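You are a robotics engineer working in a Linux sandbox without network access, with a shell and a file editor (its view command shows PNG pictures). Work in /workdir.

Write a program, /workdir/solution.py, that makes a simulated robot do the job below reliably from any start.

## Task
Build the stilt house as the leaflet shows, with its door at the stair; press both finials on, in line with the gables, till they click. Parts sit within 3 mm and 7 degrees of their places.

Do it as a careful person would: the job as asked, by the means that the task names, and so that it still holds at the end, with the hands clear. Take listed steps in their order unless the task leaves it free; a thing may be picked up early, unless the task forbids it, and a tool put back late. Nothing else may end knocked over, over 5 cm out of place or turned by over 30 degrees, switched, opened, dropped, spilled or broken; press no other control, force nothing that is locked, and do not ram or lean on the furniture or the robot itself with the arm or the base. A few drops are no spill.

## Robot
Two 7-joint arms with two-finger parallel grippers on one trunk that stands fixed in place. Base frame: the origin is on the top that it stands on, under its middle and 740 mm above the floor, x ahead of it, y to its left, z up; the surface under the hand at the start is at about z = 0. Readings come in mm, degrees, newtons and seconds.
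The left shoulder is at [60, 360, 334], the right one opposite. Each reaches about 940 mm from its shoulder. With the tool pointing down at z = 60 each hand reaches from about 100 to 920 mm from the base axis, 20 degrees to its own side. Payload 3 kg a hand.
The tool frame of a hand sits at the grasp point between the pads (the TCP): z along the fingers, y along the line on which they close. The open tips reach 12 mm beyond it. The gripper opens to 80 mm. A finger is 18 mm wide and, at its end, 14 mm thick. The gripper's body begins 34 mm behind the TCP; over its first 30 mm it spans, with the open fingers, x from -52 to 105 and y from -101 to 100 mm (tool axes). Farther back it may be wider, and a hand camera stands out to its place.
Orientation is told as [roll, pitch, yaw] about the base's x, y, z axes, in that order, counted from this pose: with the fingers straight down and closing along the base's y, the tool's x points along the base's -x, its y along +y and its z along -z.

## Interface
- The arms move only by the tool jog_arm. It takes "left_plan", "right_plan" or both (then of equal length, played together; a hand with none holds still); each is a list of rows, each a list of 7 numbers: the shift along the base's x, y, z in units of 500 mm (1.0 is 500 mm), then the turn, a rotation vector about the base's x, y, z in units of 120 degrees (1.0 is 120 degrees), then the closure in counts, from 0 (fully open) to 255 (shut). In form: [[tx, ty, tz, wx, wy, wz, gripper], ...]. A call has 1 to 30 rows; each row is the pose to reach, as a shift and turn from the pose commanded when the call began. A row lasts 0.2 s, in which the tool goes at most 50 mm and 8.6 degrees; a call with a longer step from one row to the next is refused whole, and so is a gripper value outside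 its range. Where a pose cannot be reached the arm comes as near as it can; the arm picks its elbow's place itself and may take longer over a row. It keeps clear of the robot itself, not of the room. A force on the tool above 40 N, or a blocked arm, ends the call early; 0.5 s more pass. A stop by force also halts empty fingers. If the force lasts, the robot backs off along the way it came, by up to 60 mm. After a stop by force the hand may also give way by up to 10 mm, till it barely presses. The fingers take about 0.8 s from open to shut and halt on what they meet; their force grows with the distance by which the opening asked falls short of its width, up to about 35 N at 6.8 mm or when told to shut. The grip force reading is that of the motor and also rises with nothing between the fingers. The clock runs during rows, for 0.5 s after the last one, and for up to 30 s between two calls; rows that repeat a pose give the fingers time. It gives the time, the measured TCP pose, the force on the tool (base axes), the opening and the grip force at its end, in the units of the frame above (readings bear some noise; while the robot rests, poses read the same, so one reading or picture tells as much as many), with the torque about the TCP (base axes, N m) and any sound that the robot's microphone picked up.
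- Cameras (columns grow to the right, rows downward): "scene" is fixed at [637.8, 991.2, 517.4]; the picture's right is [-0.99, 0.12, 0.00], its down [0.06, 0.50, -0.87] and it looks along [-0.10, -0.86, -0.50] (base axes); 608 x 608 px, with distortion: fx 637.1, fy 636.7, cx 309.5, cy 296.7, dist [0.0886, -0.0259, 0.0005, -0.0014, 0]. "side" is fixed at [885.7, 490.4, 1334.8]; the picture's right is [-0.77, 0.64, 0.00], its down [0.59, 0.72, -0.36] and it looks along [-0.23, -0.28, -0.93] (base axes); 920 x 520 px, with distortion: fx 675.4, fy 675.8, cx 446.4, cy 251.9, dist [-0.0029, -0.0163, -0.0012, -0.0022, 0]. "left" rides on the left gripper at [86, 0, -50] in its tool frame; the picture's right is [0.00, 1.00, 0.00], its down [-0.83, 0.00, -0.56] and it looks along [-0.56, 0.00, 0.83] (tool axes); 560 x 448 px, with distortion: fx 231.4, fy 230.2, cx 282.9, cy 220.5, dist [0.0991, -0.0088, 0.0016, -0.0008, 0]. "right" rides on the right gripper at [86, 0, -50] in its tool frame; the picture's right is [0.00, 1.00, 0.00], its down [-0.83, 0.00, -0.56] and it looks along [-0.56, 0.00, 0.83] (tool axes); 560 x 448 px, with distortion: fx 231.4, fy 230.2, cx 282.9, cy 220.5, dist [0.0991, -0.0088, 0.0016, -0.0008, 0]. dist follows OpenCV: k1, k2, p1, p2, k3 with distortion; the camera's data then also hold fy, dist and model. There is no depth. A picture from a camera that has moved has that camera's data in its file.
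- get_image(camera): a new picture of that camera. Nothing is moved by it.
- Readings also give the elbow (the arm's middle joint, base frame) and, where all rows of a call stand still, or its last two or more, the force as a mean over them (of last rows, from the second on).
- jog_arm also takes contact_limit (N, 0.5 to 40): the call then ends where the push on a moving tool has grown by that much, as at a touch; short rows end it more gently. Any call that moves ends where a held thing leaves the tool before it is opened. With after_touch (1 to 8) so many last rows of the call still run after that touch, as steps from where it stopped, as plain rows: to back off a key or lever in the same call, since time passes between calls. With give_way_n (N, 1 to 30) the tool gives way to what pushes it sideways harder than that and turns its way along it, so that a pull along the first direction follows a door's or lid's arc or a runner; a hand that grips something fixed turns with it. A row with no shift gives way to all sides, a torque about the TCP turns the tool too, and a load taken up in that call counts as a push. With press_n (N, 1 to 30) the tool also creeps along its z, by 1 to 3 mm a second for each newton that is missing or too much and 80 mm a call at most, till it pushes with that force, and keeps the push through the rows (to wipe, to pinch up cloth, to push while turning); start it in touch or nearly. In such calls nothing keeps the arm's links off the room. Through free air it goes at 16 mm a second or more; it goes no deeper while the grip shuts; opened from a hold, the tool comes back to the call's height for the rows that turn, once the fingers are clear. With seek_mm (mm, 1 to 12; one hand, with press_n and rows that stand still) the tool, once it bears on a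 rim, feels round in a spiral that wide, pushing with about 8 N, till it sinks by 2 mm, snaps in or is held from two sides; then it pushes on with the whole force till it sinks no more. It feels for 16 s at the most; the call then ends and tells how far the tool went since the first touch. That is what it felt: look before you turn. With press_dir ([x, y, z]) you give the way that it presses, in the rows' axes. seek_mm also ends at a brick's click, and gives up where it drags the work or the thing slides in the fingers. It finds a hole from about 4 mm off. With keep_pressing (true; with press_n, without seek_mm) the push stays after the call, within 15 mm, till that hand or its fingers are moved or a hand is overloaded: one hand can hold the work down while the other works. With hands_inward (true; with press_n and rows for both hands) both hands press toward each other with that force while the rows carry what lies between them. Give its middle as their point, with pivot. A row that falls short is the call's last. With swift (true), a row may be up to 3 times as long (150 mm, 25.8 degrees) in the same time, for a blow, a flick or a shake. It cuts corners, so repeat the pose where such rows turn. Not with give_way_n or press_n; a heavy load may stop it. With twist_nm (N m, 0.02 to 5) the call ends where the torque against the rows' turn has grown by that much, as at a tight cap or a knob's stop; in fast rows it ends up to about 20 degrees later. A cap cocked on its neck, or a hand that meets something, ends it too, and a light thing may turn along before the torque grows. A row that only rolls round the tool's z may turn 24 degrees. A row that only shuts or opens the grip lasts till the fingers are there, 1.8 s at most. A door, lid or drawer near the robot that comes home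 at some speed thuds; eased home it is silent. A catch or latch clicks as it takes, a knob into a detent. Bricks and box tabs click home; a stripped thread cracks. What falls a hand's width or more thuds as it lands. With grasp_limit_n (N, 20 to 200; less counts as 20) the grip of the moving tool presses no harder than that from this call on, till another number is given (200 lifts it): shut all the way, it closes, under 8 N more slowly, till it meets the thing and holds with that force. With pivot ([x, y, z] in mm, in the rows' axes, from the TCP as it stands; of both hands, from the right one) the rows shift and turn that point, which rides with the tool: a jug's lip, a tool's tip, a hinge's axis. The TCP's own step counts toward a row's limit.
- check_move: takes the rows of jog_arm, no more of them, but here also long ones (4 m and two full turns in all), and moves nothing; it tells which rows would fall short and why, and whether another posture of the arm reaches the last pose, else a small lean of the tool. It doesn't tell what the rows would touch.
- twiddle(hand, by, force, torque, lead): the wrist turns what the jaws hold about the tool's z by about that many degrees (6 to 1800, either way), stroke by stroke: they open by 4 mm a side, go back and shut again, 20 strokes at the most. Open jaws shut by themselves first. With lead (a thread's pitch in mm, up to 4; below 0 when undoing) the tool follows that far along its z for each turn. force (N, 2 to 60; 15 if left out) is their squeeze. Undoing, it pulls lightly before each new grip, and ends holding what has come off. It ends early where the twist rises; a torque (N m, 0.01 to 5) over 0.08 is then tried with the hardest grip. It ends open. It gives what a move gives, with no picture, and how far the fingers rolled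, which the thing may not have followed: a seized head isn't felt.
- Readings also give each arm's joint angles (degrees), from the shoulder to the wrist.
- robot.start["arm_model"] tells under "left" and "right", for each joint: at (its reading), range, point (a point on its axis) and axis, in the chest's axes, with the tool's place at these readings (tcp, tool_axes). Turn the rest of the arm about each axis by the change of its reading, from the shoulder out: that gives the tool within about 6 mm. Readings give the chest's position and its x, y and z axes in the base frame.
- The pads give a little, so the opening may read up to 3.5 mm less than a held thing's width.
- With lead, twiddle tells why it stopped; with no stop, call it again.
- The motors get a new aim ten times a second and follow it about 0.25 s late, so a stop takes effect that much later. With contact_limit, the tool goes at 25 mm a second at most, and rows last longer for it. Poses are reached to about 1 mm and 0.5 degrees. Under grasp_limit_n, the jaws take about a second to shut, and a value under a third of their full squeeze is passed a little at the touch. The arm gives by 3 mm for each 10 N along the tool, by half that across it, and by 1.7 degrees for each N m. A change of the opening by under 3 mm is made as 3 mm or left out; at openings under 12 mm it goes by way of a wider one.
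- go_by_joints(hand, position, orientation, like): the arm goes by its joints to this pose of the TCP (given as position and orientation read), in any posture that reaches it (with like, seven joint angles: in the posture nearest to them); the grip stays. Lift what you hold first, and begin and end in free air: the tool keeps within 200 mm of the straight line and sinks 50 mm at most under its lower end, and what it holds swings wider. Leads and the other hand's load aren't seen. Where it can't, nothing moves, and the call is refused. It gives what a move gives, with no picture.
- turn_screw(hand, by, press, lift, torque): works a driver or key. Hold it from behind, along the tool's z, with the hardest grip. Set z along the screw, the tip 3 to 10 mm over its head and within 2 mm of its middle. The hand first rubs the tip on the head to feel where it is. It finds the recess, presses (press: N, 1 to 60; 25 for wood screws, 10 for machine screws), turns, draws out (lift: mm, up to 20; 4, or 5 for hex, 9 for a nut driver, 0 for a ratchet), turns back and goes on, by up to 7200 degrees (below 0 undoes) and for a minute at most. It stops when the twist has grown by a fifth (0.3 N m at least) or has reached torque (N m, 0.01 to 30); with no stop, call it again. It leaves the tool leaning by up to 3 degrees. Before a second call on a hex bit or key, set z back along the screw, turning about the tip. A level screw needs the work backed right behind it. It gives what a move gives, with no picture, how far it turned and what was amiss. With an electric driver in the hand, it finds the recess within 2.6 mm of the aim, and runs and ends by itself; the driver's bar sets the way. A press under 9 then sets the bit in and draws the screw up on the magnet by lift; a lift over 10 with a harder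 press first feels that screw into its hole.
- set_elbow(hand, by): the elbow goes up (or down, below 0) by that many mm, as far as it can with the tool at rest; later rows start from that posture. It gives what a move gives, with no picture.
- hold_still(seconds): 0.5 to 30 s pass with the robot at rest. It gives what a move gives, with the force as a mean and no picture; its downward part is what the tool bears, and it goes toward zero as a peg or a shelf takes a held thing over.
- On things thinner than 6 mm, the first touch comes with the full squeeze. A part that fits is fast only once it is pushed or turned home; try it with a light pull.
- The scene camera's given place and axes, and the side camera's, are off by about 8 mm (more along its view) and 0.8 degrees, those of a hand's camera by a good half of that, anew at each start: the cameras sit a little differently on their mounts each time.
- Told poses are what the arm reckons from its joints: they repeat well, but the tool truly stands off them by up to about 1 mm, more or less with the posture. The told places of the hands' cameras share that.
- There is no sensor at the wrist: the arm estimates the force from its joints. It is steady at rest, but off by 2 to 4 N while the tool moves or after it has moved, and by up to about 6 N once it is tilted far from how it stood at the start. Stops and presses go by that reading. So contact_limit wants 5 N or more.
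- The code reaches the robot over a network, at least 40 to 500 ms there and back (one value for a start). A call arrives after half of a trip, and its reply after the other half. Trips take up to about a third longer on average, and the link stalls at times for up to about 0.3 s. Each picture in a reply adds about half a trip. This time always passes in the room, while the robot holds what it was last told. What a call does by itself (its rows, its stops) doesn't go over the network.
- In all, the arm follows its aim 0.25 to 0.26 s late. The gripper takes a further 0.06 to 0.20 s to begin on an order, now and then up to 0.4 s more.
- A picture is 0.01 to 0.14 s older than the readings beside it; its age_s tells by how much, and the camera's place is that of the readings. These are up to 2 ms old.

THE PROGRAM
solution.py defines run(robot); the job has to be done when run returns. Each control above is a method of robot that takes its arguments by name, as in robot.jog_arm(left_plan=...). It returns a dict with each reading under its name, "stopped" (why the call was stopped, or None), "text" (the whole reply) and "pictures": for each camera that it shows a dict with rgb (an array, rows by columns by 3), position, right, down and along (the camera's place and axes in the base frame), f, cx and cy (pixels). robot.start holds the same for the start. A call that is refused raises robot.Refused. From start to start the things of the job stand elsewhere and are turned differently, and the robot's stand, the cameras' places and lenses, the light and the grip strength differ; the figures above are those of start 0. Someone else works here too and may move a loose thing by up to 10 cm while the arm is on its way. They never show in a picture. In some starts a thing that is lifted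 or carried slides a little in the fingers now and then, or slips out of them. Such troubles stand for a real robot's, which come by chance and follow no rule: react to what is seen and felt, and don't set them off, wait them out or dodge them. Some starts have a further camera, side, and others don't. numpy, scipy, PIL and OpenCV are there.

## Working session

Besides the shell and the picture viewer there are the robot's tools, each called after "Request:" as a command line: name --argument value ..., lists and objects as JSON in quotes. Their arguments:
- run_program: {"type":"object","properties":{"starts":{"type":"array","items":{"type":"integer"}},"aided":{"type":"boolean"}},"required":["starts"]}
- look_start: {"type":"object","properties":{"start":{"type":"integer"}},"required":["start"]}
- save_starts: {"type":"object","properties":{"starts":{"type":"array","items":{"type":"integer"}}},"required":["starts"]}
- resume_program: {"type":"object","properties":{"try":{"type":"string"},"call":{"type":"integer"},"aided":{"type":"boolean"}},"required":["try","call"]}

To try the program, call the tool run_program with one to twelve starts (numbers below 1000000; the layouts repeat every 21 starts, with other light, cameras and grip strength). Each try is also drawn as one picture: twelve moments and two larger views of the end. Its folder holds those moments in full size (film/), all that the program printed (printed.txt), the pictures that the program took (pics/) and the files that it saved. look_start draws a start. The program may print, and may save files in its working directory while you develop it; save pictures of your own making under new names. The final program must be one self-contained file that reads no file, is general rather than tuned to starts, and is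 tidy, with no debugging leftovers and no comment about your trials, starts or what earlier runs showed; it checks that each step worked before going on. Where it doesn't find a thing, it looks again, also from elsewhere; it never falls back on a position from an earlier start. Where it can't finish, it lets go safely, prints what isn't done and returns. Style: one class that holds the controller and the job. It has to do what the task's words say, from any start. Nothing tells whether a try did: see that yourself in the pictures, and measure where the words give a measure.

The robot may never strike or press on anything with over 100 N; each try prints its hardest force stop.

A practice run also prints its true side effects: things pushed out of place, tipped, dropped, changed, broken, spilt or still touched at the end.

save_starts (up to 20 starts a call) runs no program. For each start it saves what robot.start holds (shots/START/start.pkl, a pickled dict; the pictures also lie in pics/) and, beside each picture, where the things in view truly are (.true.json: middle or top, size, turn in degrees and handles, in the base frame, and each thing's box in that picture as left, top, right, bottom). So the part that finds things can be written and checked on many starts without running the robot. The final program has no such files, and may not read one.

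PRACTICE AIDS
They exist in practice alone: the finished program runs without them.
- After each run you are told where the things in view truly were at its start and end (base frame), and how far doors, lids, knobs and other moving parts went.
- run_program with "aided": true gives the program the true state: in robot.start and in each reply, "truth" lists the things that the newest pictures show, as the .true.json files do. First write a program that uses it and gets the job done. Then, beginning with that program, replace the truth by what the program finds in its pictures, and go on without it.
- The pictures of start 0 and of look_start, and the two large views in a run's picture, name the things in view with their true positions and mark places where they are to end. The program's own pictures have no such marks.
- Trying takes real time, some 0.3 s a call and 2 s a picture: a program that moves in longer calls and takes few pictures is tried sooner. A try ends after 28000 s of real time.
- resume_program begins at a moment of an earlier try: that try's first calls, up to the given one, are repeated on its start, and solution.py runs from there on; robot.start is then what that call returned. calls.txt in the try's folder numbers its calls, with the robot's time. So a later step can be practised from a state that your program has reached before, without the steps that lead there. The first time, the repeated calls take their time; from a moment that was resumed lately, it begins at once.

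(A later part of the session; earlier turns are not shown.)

```bash
cd /workdir/src; cat p91_handle.py
```

```text
    # ------------------------------------------------------------------ picking and placing

    def house(self):
        return [self.board] + [thing for thing in self.things if thing.seat]

    @staticmethod
    def home(seat):
        """The pose of a part that sits in a seat."""
        return seat.base.pose @ seat.pose

    def lose(self, thing, reason):
        """Puts a thing down as missing, and ends the present attempt."""
        self.miss(thing)
        raise RuntimeError(f"the {thing.kind} {reason}")

    def confirm(self, thing, views):
        """Measures a lying part anew, till it stays where it is taken to be."""
        turn = not thing.shape.round or abs(thing.pose[2, 2]) < 0.9
        for _ in range(3):
            start = thing.pose
            merit = self.search_about(thing, views, start, self.spread((2, 2, 0), (0, 0, 3 * turn)),
                                      self.on_level(2, 4 * turn))
            if self.travelled(thing, start) < 2:
                break
        if merit < (0.2 if thing.astray else 0.3):
            self.lose(thing, "is not where it was")

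    def way_over(self, tool, heights, steps):
        """Poses from each of some heights over a grip to the next, in steps of these lengths."""
        corners = [self.over(tool, height) for height in heights]
        return [pose for stretch in zip(corners, corners[1:], steps) for pose in self.line(*stretch)]

    def lift(self, arm, rise):
        """Takes a tool up from a grip, slowly at first."""
        self.jog(arm, self.way_over(arm.tool, (0, 15, 30, min(70, rise), rise), (5, 20, 20, 20)))

    def close_on(self, arm, thing, grasp, poses):
        """Leads open fingers through poses onto a part and shuts them. Tells whether they hold it."""
        opening = arm.opening
        self.jog(arm, poses, contact_limit=9)
        if norm((arm.tool - poses[-1])[:, 3]) < 2.5:
            self.set_opening(arm, 0)
            if max(0 if grasp.rough else grasp.width - 4.5, 1.5) < arm.opening < grasp.width + 3:
                arm.load, arm.askew = thing, grasp.rough
                arm.grasp = arm.first_grasp = inv(arm.tool) @ thing.pose
                arm.width = grasp.width if grasp.rough else min(grasp.width, arm.opening + 1.5)
                return True
            self.set_opening(arm, opening)
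        return False

    def grip(self, thing, plan):
        """Comes down on a part and takes hold of it."""
        tool, rise = thing.pose @ plan.grasp.tool, plan.pick.rise
        self.glide(plan.arm, self.over(tool, rise))
        way = self.way_over(tool, (rise, min(70, rise), 29, 3, 0), (10, 10, 10, 1))
        if not self.close_on(plan.arm, thing, plan.grasp, way):
            plan.arm.vain.append(tool)
            self.lift(plan.arm, rise)
            self.lose(thing, "is not felt where it was seen")

    def approach(self, plan):
        self.set_opening(plan.arm, plan.pick.low.opening)
        self.travel(plan.arm, plan.pick.top)

    def pick(self, thing, plan):
        """Goes to a part, looks whether it is still there, grips it and lifts it."""
        self.approach(plan)
        self.confirm(thing, [self.look(plan.arm)])
        self.grip(thing, plan)
        self.lift(plan.arm, plan.pick.rise)

    def two_views(self, arm):
        """A view of each hand; where they disagree, that of this hand counts."""
        views = [self.look(arm), self.look(self.other(arm))]
        views[0].play, views[1].play = 0.15, 1.0
        return views

    def measure_house(self, views):
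        self.fit(views, [(self.house(), self.spread((1.5, 1.5, 0.4), (0.02, 0.02, 0.5)))], (5, 3, 2))

    def both_views(self, arm):
        """A view of each hand, and the house measured anew as the working hand sees it."""
        views = self.two_views(arm)
        self.measure_house(views)
        if self.merit(self.board, views) < 0.2:
            self.lose(self.board, "is not where it was")
        return views

    def search_load(self, arm, views, slack):
        """Seeks a held part in the plane of the pads, more widely if it has slid. Tells its merit.

        The farther a pose lies from the former one, the better it has to show.
        """
        load, former, found = arm.load, arm.load.pose, []
        for shift, turn, count in ((4, 5, 1200), (12, 5, 5000), (16, 20, 6000), (4, 5, 1200)):
            start, slide = load.pose, self.spread((shift, 0.3, shift), (0.5, turn, 0.5), arm.tool)
            merit = self.search_about(load, views, arm.tool, slide, slack, count)
            found.append((merit - 0.004 * self.travelled(load, former), merit, load.pose))
            if merit > 0.6 and self.travelled(load, start) < 2:
                break
        _, merit, load.pose = max(found, key=lambda each: each[0])
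        return merit

    def measure_load(self, arm, views, base=None):
        """Measures how a part sits in the fingers, and where the part that is to bear it is.

        Tells whether the part is made out, and how far it has slid.
        """
        load, start = arm.load, arm.load.pose
        slack = self.spread((1.5, 0.5, 1.5), (0.7, 2, 0.7), arm.tool)
        merit = self.search_load(arm, views, slack)
        plain = merit > self.LEAST_MERIT + 0.1 * (self.travelled(load, start) > 10)
        if not plain:
            load.pose = start
        groups = [([load], slack)]
        if base:
            groups.append(([base], self.spread((0.4, 0.4, 0.3), (0.1, 0.1, 0.3))))
        if base and base is not self.board:
            groups.append((self.without(self.house(), [base]), self.spread(0.2, 0.05)))
        self.fit(views, groups, (3, 2, 1.5, 1.5))
        arm.grasp = inv(arm.tool) @ load.pose
        return plain, self.travelled(load, start)

    def lower(self, arm, goal, entry):
        """Lowers a held part into its place. Tells how far above it the part has stopped."""
        tool = goal @ inv(arm.grasp)
        high = self.raised(tool, entry + 2)
        if self.glide(arm, high, 5, contact_limit=12):
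            self.jog(arm, [high] + self.line(high, self.raised(tool, -0.8), 1.5), contact_limit=8)
        return arm.tool[2, 3] - tool[2, 3]

    def rub_in(self, arm, height, radius):
        """Leads a part that bears on a rim round a spiral, so lightly that what is below stays.

        The part stands that high above its place; tells how high it stands afterwards.
        """
        level, shares = arm.tool[2, 3] - height, np.linspace(0, 1, 19)
        places = radius * (0.4 + 0.6 * shares) * np.exp(4.5j * np.pi * shares)
        spiral = [self.moved(arm.tool, (place.real, place.imag, 0)) for place in places]
        self.jog(arm, spiral + [arm.tool], press_n=2, press_dir=[0, 0, -1])
        self.glide(arm, self.raised(arm.tool, level - 0.8 - arm.tool[2, 3]), 1.5, contact_limit=8)
        return arm.tool[2, 3] - level

    def release(self, arm, access):
        arm.load = None
        self.set_opening(arm, access.low.opening)
        self.lift(arm, access.rise)

    def put_down(self, plan):
        """Sets a held part down on the table. One that is not made out has to be looked for afterwards."""
        arm, thing, access = plan.arm, plan.arm.load, plan.place
        self.travel(arm, access.top)
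        plain, slide = (False, 0) if arm.askew else self.measure_load(arm, [self.look(arm)])
        if slide > 3:
            access = self.way_in(thing, self.raised(plan.pose, 3))
        self.lower(arm, self.raised(plan.pose, -2), 8)
        self.release(arm, access)
        thing.pose, thing.astray = plan.pose, False
        if not plain:
            self.lose(thing, "may have been laid down askew")

    def drag(self, thing, plan):
        """Draws a part along with a corner of the shut fingers in its window, and then looks for it."""
        arm, shift = plan.arm, (plan.place.low.tool - plan.pick.low.tool)[:3, 3] * (1, 1, 0)
        self.approach(plan)
        self.confirm(thing, [self.look(arm)])
        top, out, tool = (self.over(thing.pose @ plan.grasp.tool, height)
                          for height in (plan.pick.rise, 29, 0))
        self.glide(arm, top)
        self.jog(arm, self.line(top, out, 10) + self.line(out, self.raised(tool, -7), 4), contact_limit=6)
        strokes = int(norm(shift) / 46) + 1
        for _ in range(strokes if norm((arm.tool - tool)[:, 3]) < 8 else 0):
            stroke = [arm.tool] * 4 + self.line(arm.tool, self.moved(arm.tool, shift / strokes), 3)
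            if not self.jog(arm, stroke, press_n=5, press_dir=[0, 0, -1], contact_limit=18):
                break
        thing.pose = self.moved(thing.pose, (arm.tool - tool)[:3, 3])
        self.lift(arm, plan.place.rise)
        self.lose(thing, "had to be drawn out")

    def hand_over(self, plan):
        """Passes a held part to the other hand."""
        giver, taker, thing = plan.first.arm, plan.second.arm, plan.first.arm.load
        self.park(taker)
        self.set_opening(taker, plan.taking.near.opening)
        self.travel(giver, plan.giving.near)
        if not self.try_travel(taker, plan.taking.away):
            raise RuntimeError("the hands do not get together")
        self.measure_load(giver, self.two_views(taker))
        if not self.hands_fit(self.present_grasp(giver), plan.second.grasp, 2):
            raise RuntimeError(f"the {thing.kind} has slid too far in the fingers")
        tool = thing.pose @ plan.second.grasp.tool
        self.glide(taker, tool @ self.pose((0, 0, -60)))
        taken = self.close_on(taker, thing, plan.second.grasp, self.line(taker.tool, tool, 10))
        leaver, stances = (giver, plan.giving) if taken else (taker, plan.taking)
        leaver.load = None
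        self.set_opening(leaver, stances.near.opening)
        self.glide(leaver, leaver.tool @ inv(stances.near.tool) @ stances.away.tool, 15)
        if not taken:
            raise RuntimeError(f"the other hand does not get hold of the {thing.kind}")
        self.measure_load(taker, self.two_views(taker))

    def bring_over(self, arm, seat, twin):
        """Carries a held part high over its seat, and looks at it from new sides till it is plain."""
        thing, watcher = arm.load, self.other(arm)
        for _ in range(3):
            access = self.way_in(thing, self.home(seat) @ twin)
            self.travel(arm, access.top)
            self.post_watcher(thing, access, seat.entry + 7)
            plain, slide = self.measure_load(arm, self.both_views(arm), seat.base)
            if plain and slide < 5:
                break
            watcher.vain.append(watcher.tool)

    def hover(self, arm, seat, twin):
        """Holds a part just over its seat and measures both there. Returns the stances for going in.

        A gable comes down a little farther out, so that it passes the ends of the walls.
        """
        access = self.way_in(arm.load, self.home(seat) @ twin)
        outward = (seat.kind == "gable") * self.unit((self.home(seat) - seat.base.pose)[:2, 3])
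        for _ in range(3):
            self.glide(arm, self.moved(access.low.tool, (*4 * outward, seat.entry + 7)), 15, contact_limit=12)
            _, slide = self.measure_load(arm, self.both_views(arm), seat.base)
            access = self.way_in(arm.load, self.home(seat) @ twin)
            if slide < 4:
                break
        return access

    def goes_in(self, arm, seat, aim):
        """Lowers a held part toward a seat and rubs it in if need be. Tells whether it is in."""
        height = self.lower(arm, aim, seat.entry)
        for radius in () if seat.kind == "finial" else (2, 3.2):
            if 1.3 < height < seat.entry + 3:
                height = self.rub_in(arm, height, radius)
        return height < 0.35 * seat.entry

    def insert(self, arm, seat, twin):
        """Sets a held part into its seat. If it stays out, it is lifted and tried a little aside."""
        thing = arm.load
        self.bring_over(arm, seat, twin)
        top = arm.tool[2, 3]
        try:
            for nudge in self.NUDGES:
                access = self.hover(arm, seat, twin)
                goal = self.home(seat) @ twin
                along_pads = self.unit(np.cross(access.low.tool[:3, 1], (0, 0, 1)))
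                if self.goes_in(arm, seat, self.moved(goal, nudge * along_pads)):
                    self.release(arm, access)
                    thing.pose = goal
                    return
            arm.vain.append(arm.tool)
            raise RuntimeError(f"the {thing.kind} does not go in")
        except RuntimeError:
            self.lift(arm, max(30, top - arm.tool[2, 3]))
            raise

    def way_in(self, thing, goal):
        """The stances for setting a held part down at a pose."""
        plan = self.plan_move(thing, [goal])
        if not plan:
            raise RuntimeError(f"the {thing.kind} has slid too far in the fingers")
        return plan.place

    def check_seat(self, arm, thing):
        """Measures a part that was let go, and notes whether it sits in a seat.

        It may have caught on a rim: a pose farther off is taken if it shows clearly better.
        """
        anchor, pose = self.board.pose, thing.pose
        views = self.both_views(arm)
        thing.pose = self.board.pose @ inv(anchor) @ pose
        if thing.kind == "finial":
            self.measure_roof(views, thing)
        turn = not thing.shape.round
        slack, tilts = self.spread(1.5, (2, 2, 3 * turn)), self.spread(1.5, (3, 3, 2 * turn))
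        self.fit(views, [([thing], slack)], (4, 3, 2, 1.5, 1.5))
        pose, merit = thing.pose, self.merit(thing, views)
        if thing.kind == "finial" or self.search_about(thing, views, pose, tilts, slack) < merit + 0.08:
            thing.pose = pose
        self.settle(thing)
        if self.merit(thing, views) < self.LEAST_MERIT or not thing.seat:
            self.lose(thing, "is not seen in its seat")

    def measure_roof(self, views, finial):
        """Measures how far the roof, with its finials, has slid along its ridge."""
        roof, = self.of_kind("roof")
        group = [roof] + [each for each in self.of_kind("finial") if each.seat or each is finial]
        self.fit(views, [(group, self.spread((3, 0.2, 0.2), 0.1, roof.pose))], (6, 4, 3, 2, 1.5))

    def roof_slip(self):
        """The shift by which the roof stands off its seat along its ridge."""
        roof, = self.of_kind("roof")
        home = self.home(roof.seat)
        return home[:3, 0] * (home[:3, 0] @ (roof.pose - home)[:3, 3])

    def sits(self, thing, seat):
        """Whether a part sits in a seat. A loose finial may be turned anyhow, and the roof may slide."""
        seen = inv(self.home(seat)) @ thing.pose @ self.nearest_twin(thing, seat)
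        loose, turn = seat.kind == "finial" and not seat.clicked, abs(self.twist(np.eye(4), seen))
        off = (seen[:3, 3] - (0, 0, 2 * loose)) * (0.4 if seat.kind == "roof" else 1, 1, 1)
        return (norm(off) < 2.5 + loose and self.lean(seen) < 6 + 4 * loose
                and (turn < 6 or loose or thing.shape.round))

    def settle(self, thing):
        """Notes the seat that a part sits in. One that bears others takes on the seat's sides."""
        seats = (seat for seat in self.seats if seat.kind == thing.kind and self.sits(thing, seat))
        thing.seat = next(seats, None)
        if thing.seat and any(seat.base is thing for seat in self.seats):
            thing.pose = thing.pose @ self.nearest_twin(thing, thing.seat)

    def nearest_twin(self, thing, seat):
        """The turn that leaves a part looking the same and brings it most in line with a seat."""
        return min(thing.shape.twins, key=lambda twin: abs(self.twist(self.home(seat), thing.pose @ twin)))

    def plan_turn(self, finial, seat):
        """A way to take a finial by its cross and turn it in line, within the wrist's range; or None."""
        cross = self.pose((0, 0, 26.5), (0, 0, 90)) @ self.TOOL_DOWN
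        grasps = [Record(tool=twin @ cross, width=4, rough=False, cost=0) for twin in finial.shape.twins]
        arms, nearest, known = list(self.arms.values()), self.nearest_twin(finial, seat), {}
        for twin in (nearest, nearest @ self.spun(180)):
            for plan in self.options(finial, [self.home(seat) @ twin], arms, grasps, known, picking=True):
                if self.in_reach(finial, plan, known):
                    poses = self.line(plan.pick.low.tool, plan.place.low.tool)
                    plan.twin, plan.turning = twin, self.follow(plan.pick.low, poses)
                    if plan.turning:
                        return plan
        return None

    def turn_and_press(self, arm, seat, twin):
        """Turns a held finial in line, and presses it ever harder till it clicks.

        The hand also keeps the roof from sliding along its ridge, and draws it back if it has.
        """
        slip = self.roof_slip()
        tool = self.moved(arm.tool, -slip, (0, 0, self.twist(arm.load.pose, self.home(seat) @ twin)))
        if not self.glide(arm, tool, 1):
            arm.vain.append(arm.tool)
            return
        for thing in [seat.base] + [each for each in self.of_kind("finial") if each.seat]:
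            thing.pose = self.moved(thing.pose, -slip)
        self.clicked = seat.clicked
        for force in (8, 12, 16, 20, 25, 30, 30):
            if not self.clicked:
                self.jog(arm, [self.raised(tool, arm.tool[2, 3] - tool[2, 3])] * 8, press_n=force)
        seat.clicked = self.clicked

    def press_on(self, finial, seat):
        """Takes a finial that sits loose on its peg, presses it home and checks that it sits."""
        if not (plan := self.plan_turn(finial, seat)):
            raise RuntimeError("no hand can turn the finial")
        self.approach(plan)
        self.post_watcher(finial, plan.pick, 0, *plan.turning, plan.place.top)
        self.check_seat(plan.arm, finial)
        self.grip(finial, plan)
        try:
            self.turn_and_press(plan.arm, seat, plan.twin)
        finally:
            self.release(plan.arm, plan.place)
        if seat.clicked:
            finial.pose = self.home(seat) @ plan.twin
        self.check_seat(plan.arm, finial)
        if not seat.clicked:
            raise RuntimeError("the finial does not click")
```

```bash
cd /workdir/src; cat p92_job.py
```

```text
    # ------------------------------------------------------------------ the job

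    def make_seats(self):
        """The leaflet's steps: each part, what bears it, its place there, and how deep it goes in."""
        steps = [("stilt", "board", (x, y, 6), 0, 12) for y in (44, 2) for x in (-44, 44)]
        steps += [("floor", "board", (0, 23, 66), 0, 11),
                  ("window wall", "floor", (0, 35.5, 8), 0, 8),
                  ("door wall", "floor", (0, -35.5, 8), 0, 8),
                  ("gable", "floor", (-59.5, 0, 8), 90, 8), ("gable", "floor", (59.5, 0, 8), 90, 8),
                  ("jar", "board", (47, -62, 13), 0, 5), ("stair", "board", (0, -53.5, 13), 0, 5),
                  ("roof", "floor", (0, 0, 40.3), 0, 12),
                  ("finial", "roof", (-57, 0, 82), 0, 8), ("finial", "roof", (57, 0, 82), 0, 8)]
        return [Record(kind=kind, base=self.of_kind(base)[0], entry=entry, clicked=False, mishaps=0,
                       pose=self.pose(place, (0, 0, yaw))) for kind, base, place, yaw, entry in steps]

    def of_kind(self, kind):
        return [thing for thing in self.things if thing.kind == kind]

    def twins(self, seat):
        """The ways in which a part may go into its seat; a finial first goes on loose, turned anyhow."""
        if seat.kind == "finial":
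            return [self.pose((0, 0, 2.5), (0, 0, yaw)) for yaw in range(0, 360, 20)]
        return self.shapes[seat.kind].twins

    def goals(self, seat):
        return [self.home(seat) @ twin for twin in self.twins(seat)]

    def lay_aside(self, thing, plan):
        if not self.holder(thing):
            self.pick(thing, plan)
        self.put_down(plan)

    def pass_on(self, thing, plan):
        """Hands a part over; one that lies is only picked up, and measured for a new plan."""
        if self.holder(thing):
            self.hand_over(plan)
        else:
            self.pick(thing, plan.first)
            self.measure_load(plan.first.arm, [self.look(plan.first.arm)])

    def plan_regrip(self, thing, goals):
        """A move that lays a part down so that one hand can then bring it to a goal, or None."""
        known = {}
        return self.plan_aside(thing, self.first_rests(thing.kind)[0],
                               lambda: self.plan_move(thing, goals, None, self.FAIR_COST, known))

    def plan_tumble(self, thing):
        """A move that turns a small part which is upside down as far back as can be done; or None."""
        sides = [self.pose(turn=way * tilt * axis)
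                 for tilt in (25, 45, 72, 105) for way in (1, -1) for axis in np.eye(3)[:2]
                 if thing.shape.radius < self.SMALL and self.lean(thing.pose) > max(99, tilt + 20)]
        return next(filter(None, (self.plan_aside(thing, side) for side in sides)), None)

    def can_lift(self, thing):
        return self.plan_move(thing, [thing.pose], self.grasps(thing.shape) + self.rough_grasps(thing))

    def clear_neighbour(self, thing, goals):
        """Lays aside a loose part that hinders another one, where it lies or at its goal."""
        places = np.array([self.middle(thing), goals[0][:3, 3]])
        loose = sorted(filter(self.is_loose, self.standing(thing)),
                       key=lambda each: cdist(self.corners(each), places).min())
        stuck = not self.can_lift(thing)
        for count in range(1, 6 if stuck else 3):
            with self.supposing(loose[:count], self.pose((0, 0, -1000))):
                helps = self.can_lift(thing) if stuck else (
                    self.plan_move(thing, goals, dearest=self.FAIR_COST) or self.plan_regrip(thing, goals))
            for other in loose[count - 1::-1] if helps else []:
                least = cdist([self.middle(other)], places).min() + 50
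                if plan := self.plan_aside(other, other.pose,
                                           lambda: cdist([self.middle(other)], places).min() > least):
                    self.lay_aside(other, plan)
                    return True
        return False

    def shut_in(self):
        """The parts on the table that no hand would get at, once the steps before their own are done."""
        used, found = [], []
        with contextlib.ExitStack() as built:
            for seat in self.seats:
                part = self.without(self.of_kind(seat.kind), used)[0]
                if self.lowest(part) < 3 and not self.plan_move(part, [part.pose]):
                    found.append(part)
                built.enter_context(self.supposing([part], self.home(seat)))
                used.append(part)
        return found

    def clear_site(self):
        """Lays aside what the house would shut in."""
        for thing in self.shut_in():
            if plan := self.plan_move(thing, [thing.pose]) and self.plan_aside(thing, thing.pose):
                self.lay_aside(thing, plan)

    def set_down(self, arm):
        """Frees a hand. Its part is laid down as it was laid out if that can be done, or else as it hangs.

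        If the way it seems to hang allows for neither, that is not trusted any more.
        """
        thing = arm.load
        if plan := self.plan_aside(thing, self.first_rests(thing.kind)[0]):
            self.put_down(plan)
            return
        for height in (0, 10, 25):
            if plan := self.plan_aside(thing, self.TOOL_DOWN @ arm.grasp, height=height):
                self.put_down(plan)
                self.lose(thing, "had to be laid down as it hung")
        arm.grasp, arm.askew = arm.first_grasp, True
        raise RuntimeError(f"there is no room for the {thing.kind}")

    def empty_hands(self):
        for arm in self.arms.values():
            if arm.load:
                self.set_down(arm)

    def make_way(self, thing, goals):
        """Does one thing toward bringing a part to a goal, if one hand cannot do that at once."""
        holder = self.holder(thing)
        if (holder or thing.astray) and (plan := self.plan_pass(thing, goals)):
            self.pass_on(thing, plan)
        elif plan := self.plan_regrip(thing, goals):
            self.lay_aside(thing, plan)
        elif holder:
            self.set_down(holder)
        elif plan := self.plan_tumble(thing):
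            self.lay_aside(thing, plan)
            self.lose(thing, "had to be tipped over")
        elif thing.astray and (plan := self.plan_aside(thing, thing.pose)):
            self.lay_aside(thing, plan)
        elif thing.astray and (plan := self.plan_drag(thing)):
            self.drag(thing, plan)
        elif thing.astray and (plan := self.plan_aside(thing, thing.pose, grasps=self.rough_grasps(thing))):
            self.lay_aside(thing, plan)
        elif thing.astray and (plan := self.can_lift(thing)):
            self.pick(thing, plan)
            self.set_down(plan.arm)
        elif not self.clear_neighbour(thing, goals):
            if not (plan := self.plan_pass(thing, goals)):
                return False
            self.pass_on(thing, plan)
        return True

    def candidates(self, seat):
        """The parts for a seat: one that is held, at first one that lies on the board, or else all."""
        things = [thing for thing in self.of_kind(seat.kind) if not thing.seat]
        things.sort(key=lambda thing: (thing.astray, -thing.pose[0, 3]))
        on_board = [thing for thing in things if thing.astray and seat.mishaps < 4
                    and abs(self.carry(inv(self.board.pose), self.middle(thing))[:2]).max() < 110]
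        return [thing for thing in things if self.holder(thing)] or on_board or things

    def choose(self, seat):
        """A part for a seat and a plan for it, after making way for it if need be.

        If there is none, the part is looked at anew, and grips at finer steps are tried next time.
        """
        dearest = self.FAIR_COST
        for rounds_left in range(10, -1, -1):
            things, goals = self.candidates(seat), self.goals(seat)
            for thing in things:
                if plan := self.plan_move(thing, goals, dearest=dearest):
                    return thing, plan
            if dearest == np.inf:
                break
            if rounds_left < 2 or not any(self.make_way(thing, goals) for thing in things):
                dearest = np.inf
        seat.mishaps += 3
        things[0].shape.grasps, things[0].shape.grasp_step = None, 5
        self.empty_hands()
        self.lose(things[0], "cannot be gripped")

    def fill(self, seat):
        """Brings a part into a seat while the other hand watches, and checks that it sits."""
        thing, plan = self.choose(seat)
        twin = self.twins(seat)[plan.index]
        if not self.holder(thing):
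            self.post_watcher(thing, plan.place, seat.entry + 7, plan.pick.low, plan.pick.top)
            self.pick(thing, plan)
        seat.clicked = False
        self.insert(plan.arm, seat, twin)
        self.check_seat(plan.arm, thing)

    def occupant(self, seat):
        return next((thing for thing in self.things if thing.seat is seat), None)

    def open_seats(self):
        return [seat for seat in self.seats
                if not self.occupant(seat) or (seat.kind == "finial" and not seat.clicked)]

    def work_on(self, seat):
        """Does what is next for a seat. After a mishap the job goes on from how things then are."""
        try:
            if any(arm.askew or arm.load.kind != seat.kind or seat.mishaps % 3 == 2
                   for arm in self.arms.values() if arm.load):
                self.empty_hands()
            if not any(thing.seat or self.holder(thing) for thing in self.things):
                self.clear_site()
            if self.occupant(seat):
                self.press_on(self.occupant(seat), seat)
            else:
                self.fill(seat)
        except (RuntimeError, self.robot.Refused) as mishap:
            seat.mishaps += 1
            if seat.mishaps > 19:
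                raise
            print(f"Trying again: {mishap}.")
        self.find_missing()

    def inspect(self):
        """Looks at the finished house from all round."""
        views = self.look_about(self.middle(self.board) + (0, 0, 90), 290, 40, 3)
        self.check_things(self.house(), views)
        self.find_missing()

    def centre_roof(self):
        """Draws the roof back by a finial if it stands off its seat."""
        for seat in self.seats[:-3:-1] * 2:
            if not self.open_seats() and norm(self.roof_slip()) > 0.7:
                self.work_on(seat)

    def build(self):
        """Does the leaflet's steps in their order, until a look at the house finds nothing amiss."""
        self.take_stock()
        self.seats = self.make_seats()
        for _ in range(3):
            while seats := self.open_seats():
                self.work_on(seats[0])
            self.centre_roof()
            self.inspect()
            if not self.open_seats():
                return
        raise RuntimeError("parts keep leaving their seats")

    def clear_hands(self):
        """Sets down what a hand still holds, and takes both hands away."""
        for _ in range(3):
            with contextlib.suppress(RuntimeError, self.robot.Refused):
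                self.empty_hands()
        for arm in self.arms.values():
            with contextlib.suppress(RuntimeError, self.robot.Refused):
                self.back_off(arm)
                self.park(arm)

    def run(self):
        try:
            self.build()
        except (RuntimeError, self.robot.Refused) as trouble:
            left = ", ".join(seat.kind for seat in self.open_seats()) if self.seats else "all parts"
            print(f"Not done, since {trouble}. Not in place: {left or 'nothing that is known of'}.")
        self.clear_hands()


def run(robot):
    StiltHouseBuilder(robot).run()
```

```bash
cd /workdir/dev; ./build.sh dev "" && timeout 570 ./ff.sh 0 1 2 3 4 5 6 7 8 9 10 | cut -c1-200
```

```text
0 34s 588s r21 p5 door r 0/0 c31 g8 v142/429; jar l 20/20 c32 g7 v164/65; stai l 50/50 c129 g4 v200/70; fini l 40/50 c93 v169/77; fini l 0/0 c2; fini l 20/20 c32 v240/44 ASIDE; fini l 20/70 c97 v212/8
1 35s 630s r30 p7 door r 0/0 c23 g8 v142/427; gabl l 0/0 c18 v115/215; jar l 20/20 c31 v211/96; stai l 40/40 c140 g5 v186/97; fini l 40/50 c92 v172/80; fini l 0/0 c0; fini l 40/50 c93 v169/81; fini l 
2 24s 523s r19 p2 door r 0/0 c31 g8 v142/426; jar l 20/20 c37 g7 v151/33; stai l 30/30 c81 g4 v270/58; fini l 40/50 c92 v171/85; fini l 0/0 c2; fini l 40/50 c91 v171/83; fini l 0/0 c5
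3 30s 585s r25 p6 wind l 0/0 c31 g6 v141/357; door l 0/0 c21 g8 v141/386; gabl l 0/0 c11 v115/255; gabl l 0/0 c11 v115/210; jar l 20/20 c34 v211/48; stai l 40/40 c131 g4 v169/113; fini l 20/70 c99 v21
4 31s 590s r28 p3 wind l 10/10 c33 v120/395; door l 0/0 c27 g8 v141/441; gabl l 0/0 c20 v115/182; gabl l 0/0 c20 v115/206; jar l 40/40 c76 g7 v156/35; stai l 40/40 c107 g4 v168/92; fini l 20/70 c110 g
5 29s 558s r23 p3 door r 0/0 c21 g8 v141/443; jar l 20/20 c34 g7 v164/79; stai l 30/30 c83 g4 v269/118; fini l 40/50 c94 v169/80; fini l 0/0 c1; fini l 40/50 c92 v172/79; fini l 0/0 c0
6 26s 542s r24 p3 door r 0/0 c29 g8 v142/442; jar l 20/20 c62 g4 v211/46; stai l 30/30 c81 g4 v269/59; fini l 40/50 c93 v169/77; fini l 0/0 c2; fini l 30/60 c103 g6 v177/82; fini l 0/0 c5
7 36s 632s r27 p8 wind l 10/10 c35 v120/414; door r 0/0 c25 g8 v145/431; gabl l 0/0 c19 v115/210; jar l 20/20 c35 v211/62; stai l 30/30 c80 g4 v269/119; fini l 20/70 c97 v211/75; fini l 0/0 c1; fini l
8 36s 619s r29 p5 door r 0/0 c28 g8 v141/438; gabl l 0/0 c19 v115/221; jar l 20/20 c33 g7 v164/61; stai l 30/30 c79 g4 v269/59; fini l 40/50 c90 v169/79; fini l 0/0 c1; fini l 40/40 c129 v200/33 ASIDE
9 32s 577s r22 p7 door r 0/0 c25 g8 v141/389; gabl l 0/0 c18 v115/202; jar l 20/20 c36 g7 v164/81; stai l 30/30 c82 g4 v269/124; fini l 40/50 c93 g8 v169/78; fini l 0/0 c1; fini l 40/50 c91 v172/77; f
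10 42s 702s r28 p7 wind l 10/10 c33 v120/409; door r 0/0 c26 g8 v104/385; jar l 20/20 c46 g8 v211/68; stai l 0/0 c1 v355/0 ASIDE; stai l 40/40 c107 g4 v169/95; fini l 10/10 c14 v249/52 ASIDE; fini l 2
```

```bash
cd /workdir/dev; timeout 570 ./ff.sh 11 12 13 14 15 16 17 18 19 20 | cut -c1-200
```

```text
11 34s 622s r24 p3 wind l 10/10 c33 v120/380; door r 0/0 c26 g8 v145/388; jar l 20/20 c33 g7 v164/72; stai l 10/10 c21 g8 v341/52 ASIDE; stai l 40/40 c107 g4 v169/101; fini l 20/70 c112 g5 v209/34; fi
12 36s 639s r29 p6 door r 0/0 c28 g8 v140/392; gabl l 0/0 c18 v115/215; jar l 20/20 c31 v211/105; stai l 40/40 c108 g4 v169/87; fini l 40/50 c91 v172/76; fini l 0/0 c0; fini l 10/10 c14 v249/48 ASIDE;
14 27s 580s r23 p4 wind l 10/10 c33 v121/352; door l 0/0 c26 g8 v141/433; jar l 20/20 c48 g8 v211/56; stai l 40/40 c118 g4 v186/79; fini l 20/70 c100 g7 v210/62; fini l 0/0 c3; fini l 40/50 c92 v169/8
13 38s 606s r24 p5 door r 0/0 c26 g8 v142/430; gabl l 0/0 c18 v115/213; jar l 20/20 c34 v211/55; stai l 40/40 c103 g4 v168/115; fini l 40/50 c93 v169/80; fini l 0/0 c1; fini l 40/40 c155 g4 v200/47 AS
15 33s 594s r25 p6 wind l 10/10 c35 g8 v120/385; door r 0/0 c24 g8 v141/386; jar l 30/30 c64 v143/72; stai l 40/40 c104 g4 v169/88; fini l 40/50 c91 g8 v169/83; fini l 0/0 c5; fini l 40/50 c92 v169/78
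16 30s 616s r26 p2 door l 0/0 c27 g8 v141/424; jar l 30/30 c64 g5 v145/61; stai l 50/50 c101 v175/0 ASIDE; stai l 30/30 c83 g4 v268/41; fini l 40/50 c92 v169/77; fini l 0/0 c2; fini l 20/20 c38 g8 v11
17 31s 590s r27 p3 door r 0/0 c29 g8 v104/436; jar l 20/20 c32 g7 v164/36; stai l 10/10 c23 g7 v341/101 ASIDE; stai l 40/40 c116 g5 v242/68; fini l 40/50 c92 v169/78; fini l 0/0 c3; fini l 10/80 c129 
18 40s 631s r23 p5 wind l 10/10 c35 g8 v121/378; door r 0/0 c24 g8 v145/388; jar l 20/20 c35 g7 v164/73; stai l 0/0 c1 v355/0 ASIDE; stai l 40/40 c107 g4 v169/100; fini l 20/70 c115 g5 v182/80; fini l
19 39s 637s r22 p8 wind l 10/10 c26 v120/402; door l 0/0 c19 g8 v141/446; gabl l 0/0 c12 v115/211; gabl l 0/0 c17 v109/254; jar l 20/20 c35 g7 v164/62; stai l 40/40 c107 g4 v168/94; fini l 40/50 c91 g
20 27s 601s r24 p7 door r 0/0 c25 g8 v141/425; gabl l 0/0 c19 v115/205; jar l 20/20 c35 v210/54; stai l 40/40 c105 g4 v168/114; fini l 40/50 c92 v169/76; fini l 0/0 c1; fini l 40/50 c91 v172/74; fini 
```

```bash
cd /workdir/dev; grep -n "FAIL" fake.py | cut -c1-200; timeout 570 ./ff.sh > /tmp/ff.out; wc -l /tmp/ff.out; grep -c "FAIL\|Traceback\|Not done" /tmp/ff.out; awk '{print $1, $(NF-3), $(NF-2), $(NF-1), $NF}' /tmp/ff.out | tr '\n' '|'
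```

```text
74:        except Exception as e: log.append('FAIL '+(str(e) if isinstance(e,RuntimeError) else traceback.format_exc()))
21 /tmp/ff.out
0
0 fini l 0/0 c3|1 fini l 0/0 c1|2 fini l 0/0 c5|3 fini l 0/0 c0|4 fini l 0/0 c3|5 fini l 0/0 c0|6 fini l 0/0 c5|7 fini l 0/0 c1|8 fini l 0/0 c2|9 fini l 0/0 c0|11 fini l 0/0 c2|10 fini l 0/0 c4|12 fini l 0/0 c0|13 fini l 0/0 c0|14 fini l 0/0 c2|15 fini l 0/0 c2|16 fini l 0/0 c5|17 fini l 0/0 c2|18 fini l 0/0 c3|19 fini l 0/0 c2|20 fini l 0/0 c0|
```

```bash
cd /workdir; dev/build.sh final; awk 'length>110' solution.py | wc -l; grep -n "^import\|^from" solution.py; grep -n "open(\|print(\|truth\|/workdir\|pickle\|TODO\|start 0\|trial" solution.py; python -m pyflakes solution.py 2>&1 | head; wc -l solution.py; cat src/p5_views.py
```

```text
0
7:import contextlib
8:import functools
9:import heapq
10:import itertools
11:from types import SimpleNamespace as Record
13:import cv2
14:import numpy as np
15:from numpy.linalg import inv, norm
16:from scipy.ndimage import maximum_filter, uniform_filter
17:from scipy.spatial import ConvexHull
18:from scipy.spatial.distance import cdist
19:from scipy.spatial.transform import Rotation
2584:            print(f"Trying again: {mishap}.")
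2627:            print(f"Not done, since {trouble}. Not in place: {left or 'nothing that is known of'}.")
python3.13: No module named pyflakes
2632 solution.py
    # ------------------------------------------------------------------ pictures

    def look(self, arm):
        return self.make_view(arm, self.robot.get_image(camera=arm.name)["pictures"][arm.name])

    def make_view(self, arm, picture):
        told = self.pose(picture["position"])
        axes = [picture[name] for name in ("right", "down", "along")]
        told[:3, :3] = Rotation.from_matrix(np.transpose(axes)).as_matrix()
        self.note_camera(arm, told)
        arm.view = Record(arm=arm, told=told, tool=arm.tool, offset=np.eye(4), play=0.0, maps=None,
                          image=cv2.GaussianBlur(picture["rgb"].astype(np.float32), (0, 0), 0.5),
                          focus=np.array([picture["f"], picture["fy"]]), lens=picture["dist"],
                          centre=np.array([picture["cx"], picture["cy"]]),
                          **self.shades(arm, self.other(arm)))
        return arm.view

    def shades(self, arm, other):
        """The robot's own parts that may hide things from an arm's camera."""
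        balls = [self.link_balls(arm)[:7], self.link_balls(other), self.feet]
        hands = [(arm.tool, self.box_planes(self.hand_boxes(arm.opening)[:7])),
                 (other.tool, self.box_planes(self.hand_boxes(other.opening)))]
        return {"balls": np.vstack(balls), "hands": hands}

    def imagined_view(self, arm, other):
        """The view, without its picture, that an arm would have with both arms standing so."""
        return self.changed(arm.view, told=arm.tool @ inv(arm.view.tool) @ arm.view.told,
                            offset=np.eye(4), **self.shades(arm, other))

    def note_camera(self, arm, camera):
        """Takes the tool's pose from that of its camera, which is told more exactly."""
        arm.sightings.append((arm.told, camera))
        system = [np.hstack([tool[:3, :3], np.eye(3)]) for tool, _ in arm.sightings[:10]]
        gaps = [seen[:3, 3] - tool[:3, 3] for tool, seen in arm.sightings[:10]]
        system += [np.diag([0.02] * 3 + [0.5] * 3)]
        gaps += [0.02 * self.CAMERA_PLACE, np.zeros(3)]
        mount = np.linalg.lstsq(np.vstack(system), np.concatenate(gaps), rcond=None)[0][:3]
        arm.bias = camera[:3, 3] - self.carry(arm.told, mount)
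        arm.tool = self.moved(arm.told, arm.bias)

    @staticmethod
    def box_planes(boxes):
        normals = np.vstack([np.eye(3), -np.eye(3)])
        return [np.column_stack([normals, np.concatenate([-high, low])]) for low, high in boxes]

    @staticmethod
    def camera(view):
        """The pose of a view's camera: as told, then righted for its mount and for this picture."""
        return view.told @ view.arm.eye @ view.offset

    @staticmethod
    def project(view, points):
        """Pixels of points in a camera's own frame; far outside for those out of its sight."""
        depth = np.maximum(points[..., 2], 1e-3)
        x, y = points[..., 0] / depth, points[..., 1] / depth
        square = np.minimum(x * x + y * y, 3)
        k1, k2, p1, p2, k3, fx, fy, cx, cy = np.r_[view.lens, view.focus, view.centre].tolist()
        stretch = 1 + square * (k1 + square * (k2 + square * k3)) + 2 * (p2 * x + p1 * y)
        columns = np.where(square < 3, (x * stretch + p2 * square) * fx + cx, -1e4)
        return np.stack([columns, (y * stretch + p1 * square) * fy + cy], axis=-1)

    @staticmethod
    def in_picture(view, pixels, rim=4):
        height, width = view.image.shape[:2]
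        x, y = pixels[..., 0], pixels[..., 1]
        return (x > rim) & (y > rim) & (x < width - 1 - rim) & (y < height - 1 - rim)

    @staticmethod
    def ball_entry(balls, origin, ends):
        """The share of each way from the origin at which it first enters one of the balls."""
        ways, middles = ends - origin, balls[:, :3] - origin
        squares, along = (ways * ways) @ np.ones(3), middles @ ways.T
        room = along ** 2 - np.outer(norm(middles, axis=1) ** 2 - balls[:, 3] ** 2, squares)
        entry = (along - np.sqrt(np.maximum(room, 0))) / squares
        return np.where((room > 0) & (entry > 0), entry, np.inf).min(axis=0)

    def solid_entry(self, pose, solids, origin, ends):
        """The share of each way from the origin at which it first enters one of the solids."""
        ways, origin = ((ends - origin) @ pose[:3, :3]).T, self.carry(inv(pose), origin)
        first = np.full(len(ends), np.inf)
        for planes in solids:
            rates = planes[:, :3] @ ways + 1e-9
            shares = -(planes[:, :3] @ origin + planes[:, 3] + 0.15)[:, None] / rates
            entry = np.where(rates < 0, shares, -np.inf).max(axis=0)
            hit = (entry > 0) & (entry < np.where(rates > 0, shares, np.inf).min(axis=0))
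            first = np.where(hit, np.minimum(first, entry), first)
        return first

    def sight(self, view, points, things):
        """The share of each line of sight to these points that is free; over 1 where all is."""
        origin = self.camera(view)[:3, 3]
        free = self.ball_entry(view.balls, origin, points)
        for pose, solids in view.hands:
            free = np.minimum(free, self.solid_entry(pose, solids, origin, points))
        return np.minimum(free, self.free_share(origin, points, things))

    def free_share(self, origin, points, things):
        """The share of each way from the origin to a point at which it first enters a thing."""
        free = np.full(len(points), np.inf)
        for thing in things:
            ball = np.append(self.middle(thing), thing.shape.radius)
            near = self.ball_entry(ball[None], origin, points) < 1
            near |= norm(ball[:3] - origin) < ball[3]
            if near.any():
                entry = self.solid_entry(thing.pose, thing.shape.planes, origin, points[near])
                free[near] = np.minimum(free[near], entry)
        return free

    def middle(self, thing):
        return self.carry(thing.pose, thing.shape.middle)

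    def corners(self, thing):
        return self.carry(thing.pose, thing.shape.corners)

    def points(self, thing, stride=1):
        """Points all over a thing; with a stride, only every so many of them."""
        return self.carry(thing.pose, thing.shape.cloud.T[::stride])

    def within(self, thing, points):
        """Which points lie within a thing."""
        return self.covered(thing.shape.planes, self.carry(inv(thing.pose), points))

    def travelled(self, thing, start):
        """How far any corner of a thing is from where it was at an earlier pose."""
        return norm(self.corners(thing) - self.carry(start, thing.shape.corners), axis=1).max()

    def lowest(self, thing):
        return self.corners(thing)[:, 2].min()

    # ------------------------------------------------------------------ laying shapes over edges

    @staticmethod
    def facing(points, normals, origins):
        """About the cosine between each normal and the way from its point to each origin."""
        distances = norm(origins - points.mean(axis=0), axis=-1, keepdims=True)
        return (origins @ normals.T - (points * normals).sum(axis=1)) / distances

    def shown(self, edges, origins):
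        """Which edges show from these places: outlines, sharp creases and painted lines."""
        first, second = (self.facing(edges[:, :3], edges[:, k:k + 3], origins) for k in (6, 9))
        bend = (edges[:, 6:9] * edges[:, 9:]).sum(axis=1)
        marked = (bend < 0.8) | (bend > 0.9999)
        return ((first > 0) != (second > 0)) | (marked & (np.minimum(first, second) > 0.1))

    def visible_edges(self, view, thing, others):
        """Edge points of a thing in the camera's frame, with pixels, normals and weights."""
        seen, edges = inv(self.camera(view)) @ thing.pose, thing.shape.edges
        edges = edges[self.shown(edges, inv(seen)[:3, 3])]
        edges = edges[self.in_picture(view, self.project(view, self.carry(seen, edges[:, :3])))]
        edges = edges[self.sight(view, self.carry(thing.pose, edges[:, :3]), others) > 1]
        points = self.carry(seen, edges[:, :3])
        pixels = self.project(view, points)
        along = self.project(view, points + 0.1 * edges[:, 3:6] @ seen[:3, :3].T) - pixels
        weights = np.minimum(norm(along, axis=1) * 10 * thing.shape.step / 2, 1)
        return points, pixels, self.unit(along)[:, ::-1] * (-1, 1), weights

    @staticmethod
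    def nearest_edge(view, pixels, normals, reach):
        """How far along each normal the picture's nearest good edge lies, and its strength."""
        steps = np.arange(-reach - 1, reach + 1.01, 0.5)
        profile = 0
        for aside in (-1, 0, 1):
            places = pixels + aside * normals[:, ::-1] * (1, -1)
            places = (places[:, None] + normals[:, None] * steps[:, None]).astype(np.float32)
            profile = profile + cv2.remap(view.image, places, None, cv2.INTER_CUBIC,
                                          borderMode=cv2.BORDER_REPLICATE) / 3
        slope = norm(profile[:, 2:] - profile[:, :-2], axis=2)
        before, here, after, steps = slope[:, :-2], slope[:, 1:-1], slope[:, 2:], steps[2:-2]
        merit = here * ((here >= after) & (here > before)) * np.exp(-1.4 * (steps / reach) ** 2)
        best = np.arange(len(merit)), merit.argmax(axis=1)
        curve = np.minimum((before - 2 * here + after)[best], -1e-6)
        found = merit[best] > 0
        return (steps[best[1]] + 0.25 * (before - after)[best] / curve) * found, here[best] * found

    def edge_equations(self, view, thing, pivot, others, reach):
        """How edge pixels move with a thing and with the camera, how far they should, how surely."""
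        points, pixels, normals, weights = self.visible_edges(view, thing, others)
        if len(points) < 5:
            return None
        gaps, strengths = self.nearest_edge(view, pixels, normals, reach)
        weights *= np.clip((strengths - 3) / 15, 0, 1) / (1 + (gaps / (0.3 * reach)) ** 2) ** 2
        rates = np.column_stack([((self.project(view, points + 0.01 * axis) - pixels)
                                  * normals).sum(axis=1) * 100 for axis in np.eye(3)])
        camera = self.camera(view)
        outer = rates @ camera[:3, :3].T
        levers = self.carry(camera, points) - pivot
        return (np.hstack([outer, np.radians(np.cross(levers, outer))]),
                -np.hstack([rates, np.radians(np.cross(points, rates))]),
                gaps, weights / (0.4 + 0.15 * reach) ** 2)

    def fit(self, views, groups, reaches=(4, 3, 2, 1.5, 1.5), eyes=()):
        """Moves groups of things until their edges lie on those of the pictures.

        Each group comes with its spread, by which it may well be off. Each view may move by about
        its play, and the cameras of the arms in eyes may move on their mounts.
        """
        things = [thing for group, _ in groups for thing in group]
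        others = things + self.without(self.things, things)
        spreads = [spread for _, spread in groups] + [self.spread((6, 6, 12), 1.5)] * len(eyes)
        spreads += [self.spread(view.play, view.play / 6) for view in views]
        starts = [[thing.pose for thing in group] for group, _ in groups]
        mounts = [arm.eye for arm in eyes]
        values = np.array([np.zeros(6)] * (len(groups) + len(eyes))
                          + [np.linalg.pinv(spread) @ np.r_[self.difference(np.eye(4), view.offset)]
                             for view, spread in zip(views, spreads[-len(views):])])
        for reach in reaches:
            system, pull = np.eye(values.size), -values.ravel()
            for slot, view in enumerate(views, len(groups) + len(eyes)):
                slots = [slot] + [k for k, arm in enumerate(eyes, len(groups)) if arm is view.arm]
                for index, (group, _) in enumerate(groups):
                    for by_group, by_camera, gaps, weights in filter(None, (
                            self.edge_equations(view, thing, group[0].pose[:3, 3], others, reach)
                            for thing in group)):
                        rows = np.hstack([by_group @ spreads[index]]
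                                         + [by_camera @ spreads[k] for k in slots])
                        columns = np.concatenate([6 * k + np.arange(6) for k in [index] + slots])
                        system[np.ix_(columns, columns)] += rows.T @ (rows * weights[:, None])
                        pull[columns] += rows.T @ (weights * gaps)
            values += np.linalg.solve(system, pull).reshape(-1, 6)
            changes = iter(np.split(spread @ value, 2) for spread, value in zip(spreads, values))
            for (group, _), poses in zip(groups, starts):
                motion = self.moved(poses[0], *next(changes)) @ inv(poses[0])
                for thing, pose in zip(group, poses):
                    thing.pose = motion @ pose
            for arm, mount in zip(eyes, mounts):
                arm.eye = mount @ self.pose(*next(changes))
            for view in views:
                view.offset = self.pose(*next(changes))

    @staticmethod
    def spread(shifts, turns, axes=np.eye(4)):
        """Likely shifts and turns along and about a pose's axes, as the columns of a matrix."""
        sizes = np.concatenate([np.broadcast_to(shifts, 3), np.broadcast_to(turns, 3)])
        return np.kron(np.eye(2), axes[:3, :3]) * sizes

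    @staticmethod
    def without(things, left_out):
        return [thing for thing in things if not any(thing is each for each in left_out)]

    @staticmethod
    def changed(record, **changes):
        """A copy of a record with some fields changed, for trying things out."""
        return Record(**{**vars(record), **changes})

    def make_thing(self, kind, pose):
        return Record(kind=kind, shape=self.shapes[kind], pose=pose, seat=None, astray=False)
```

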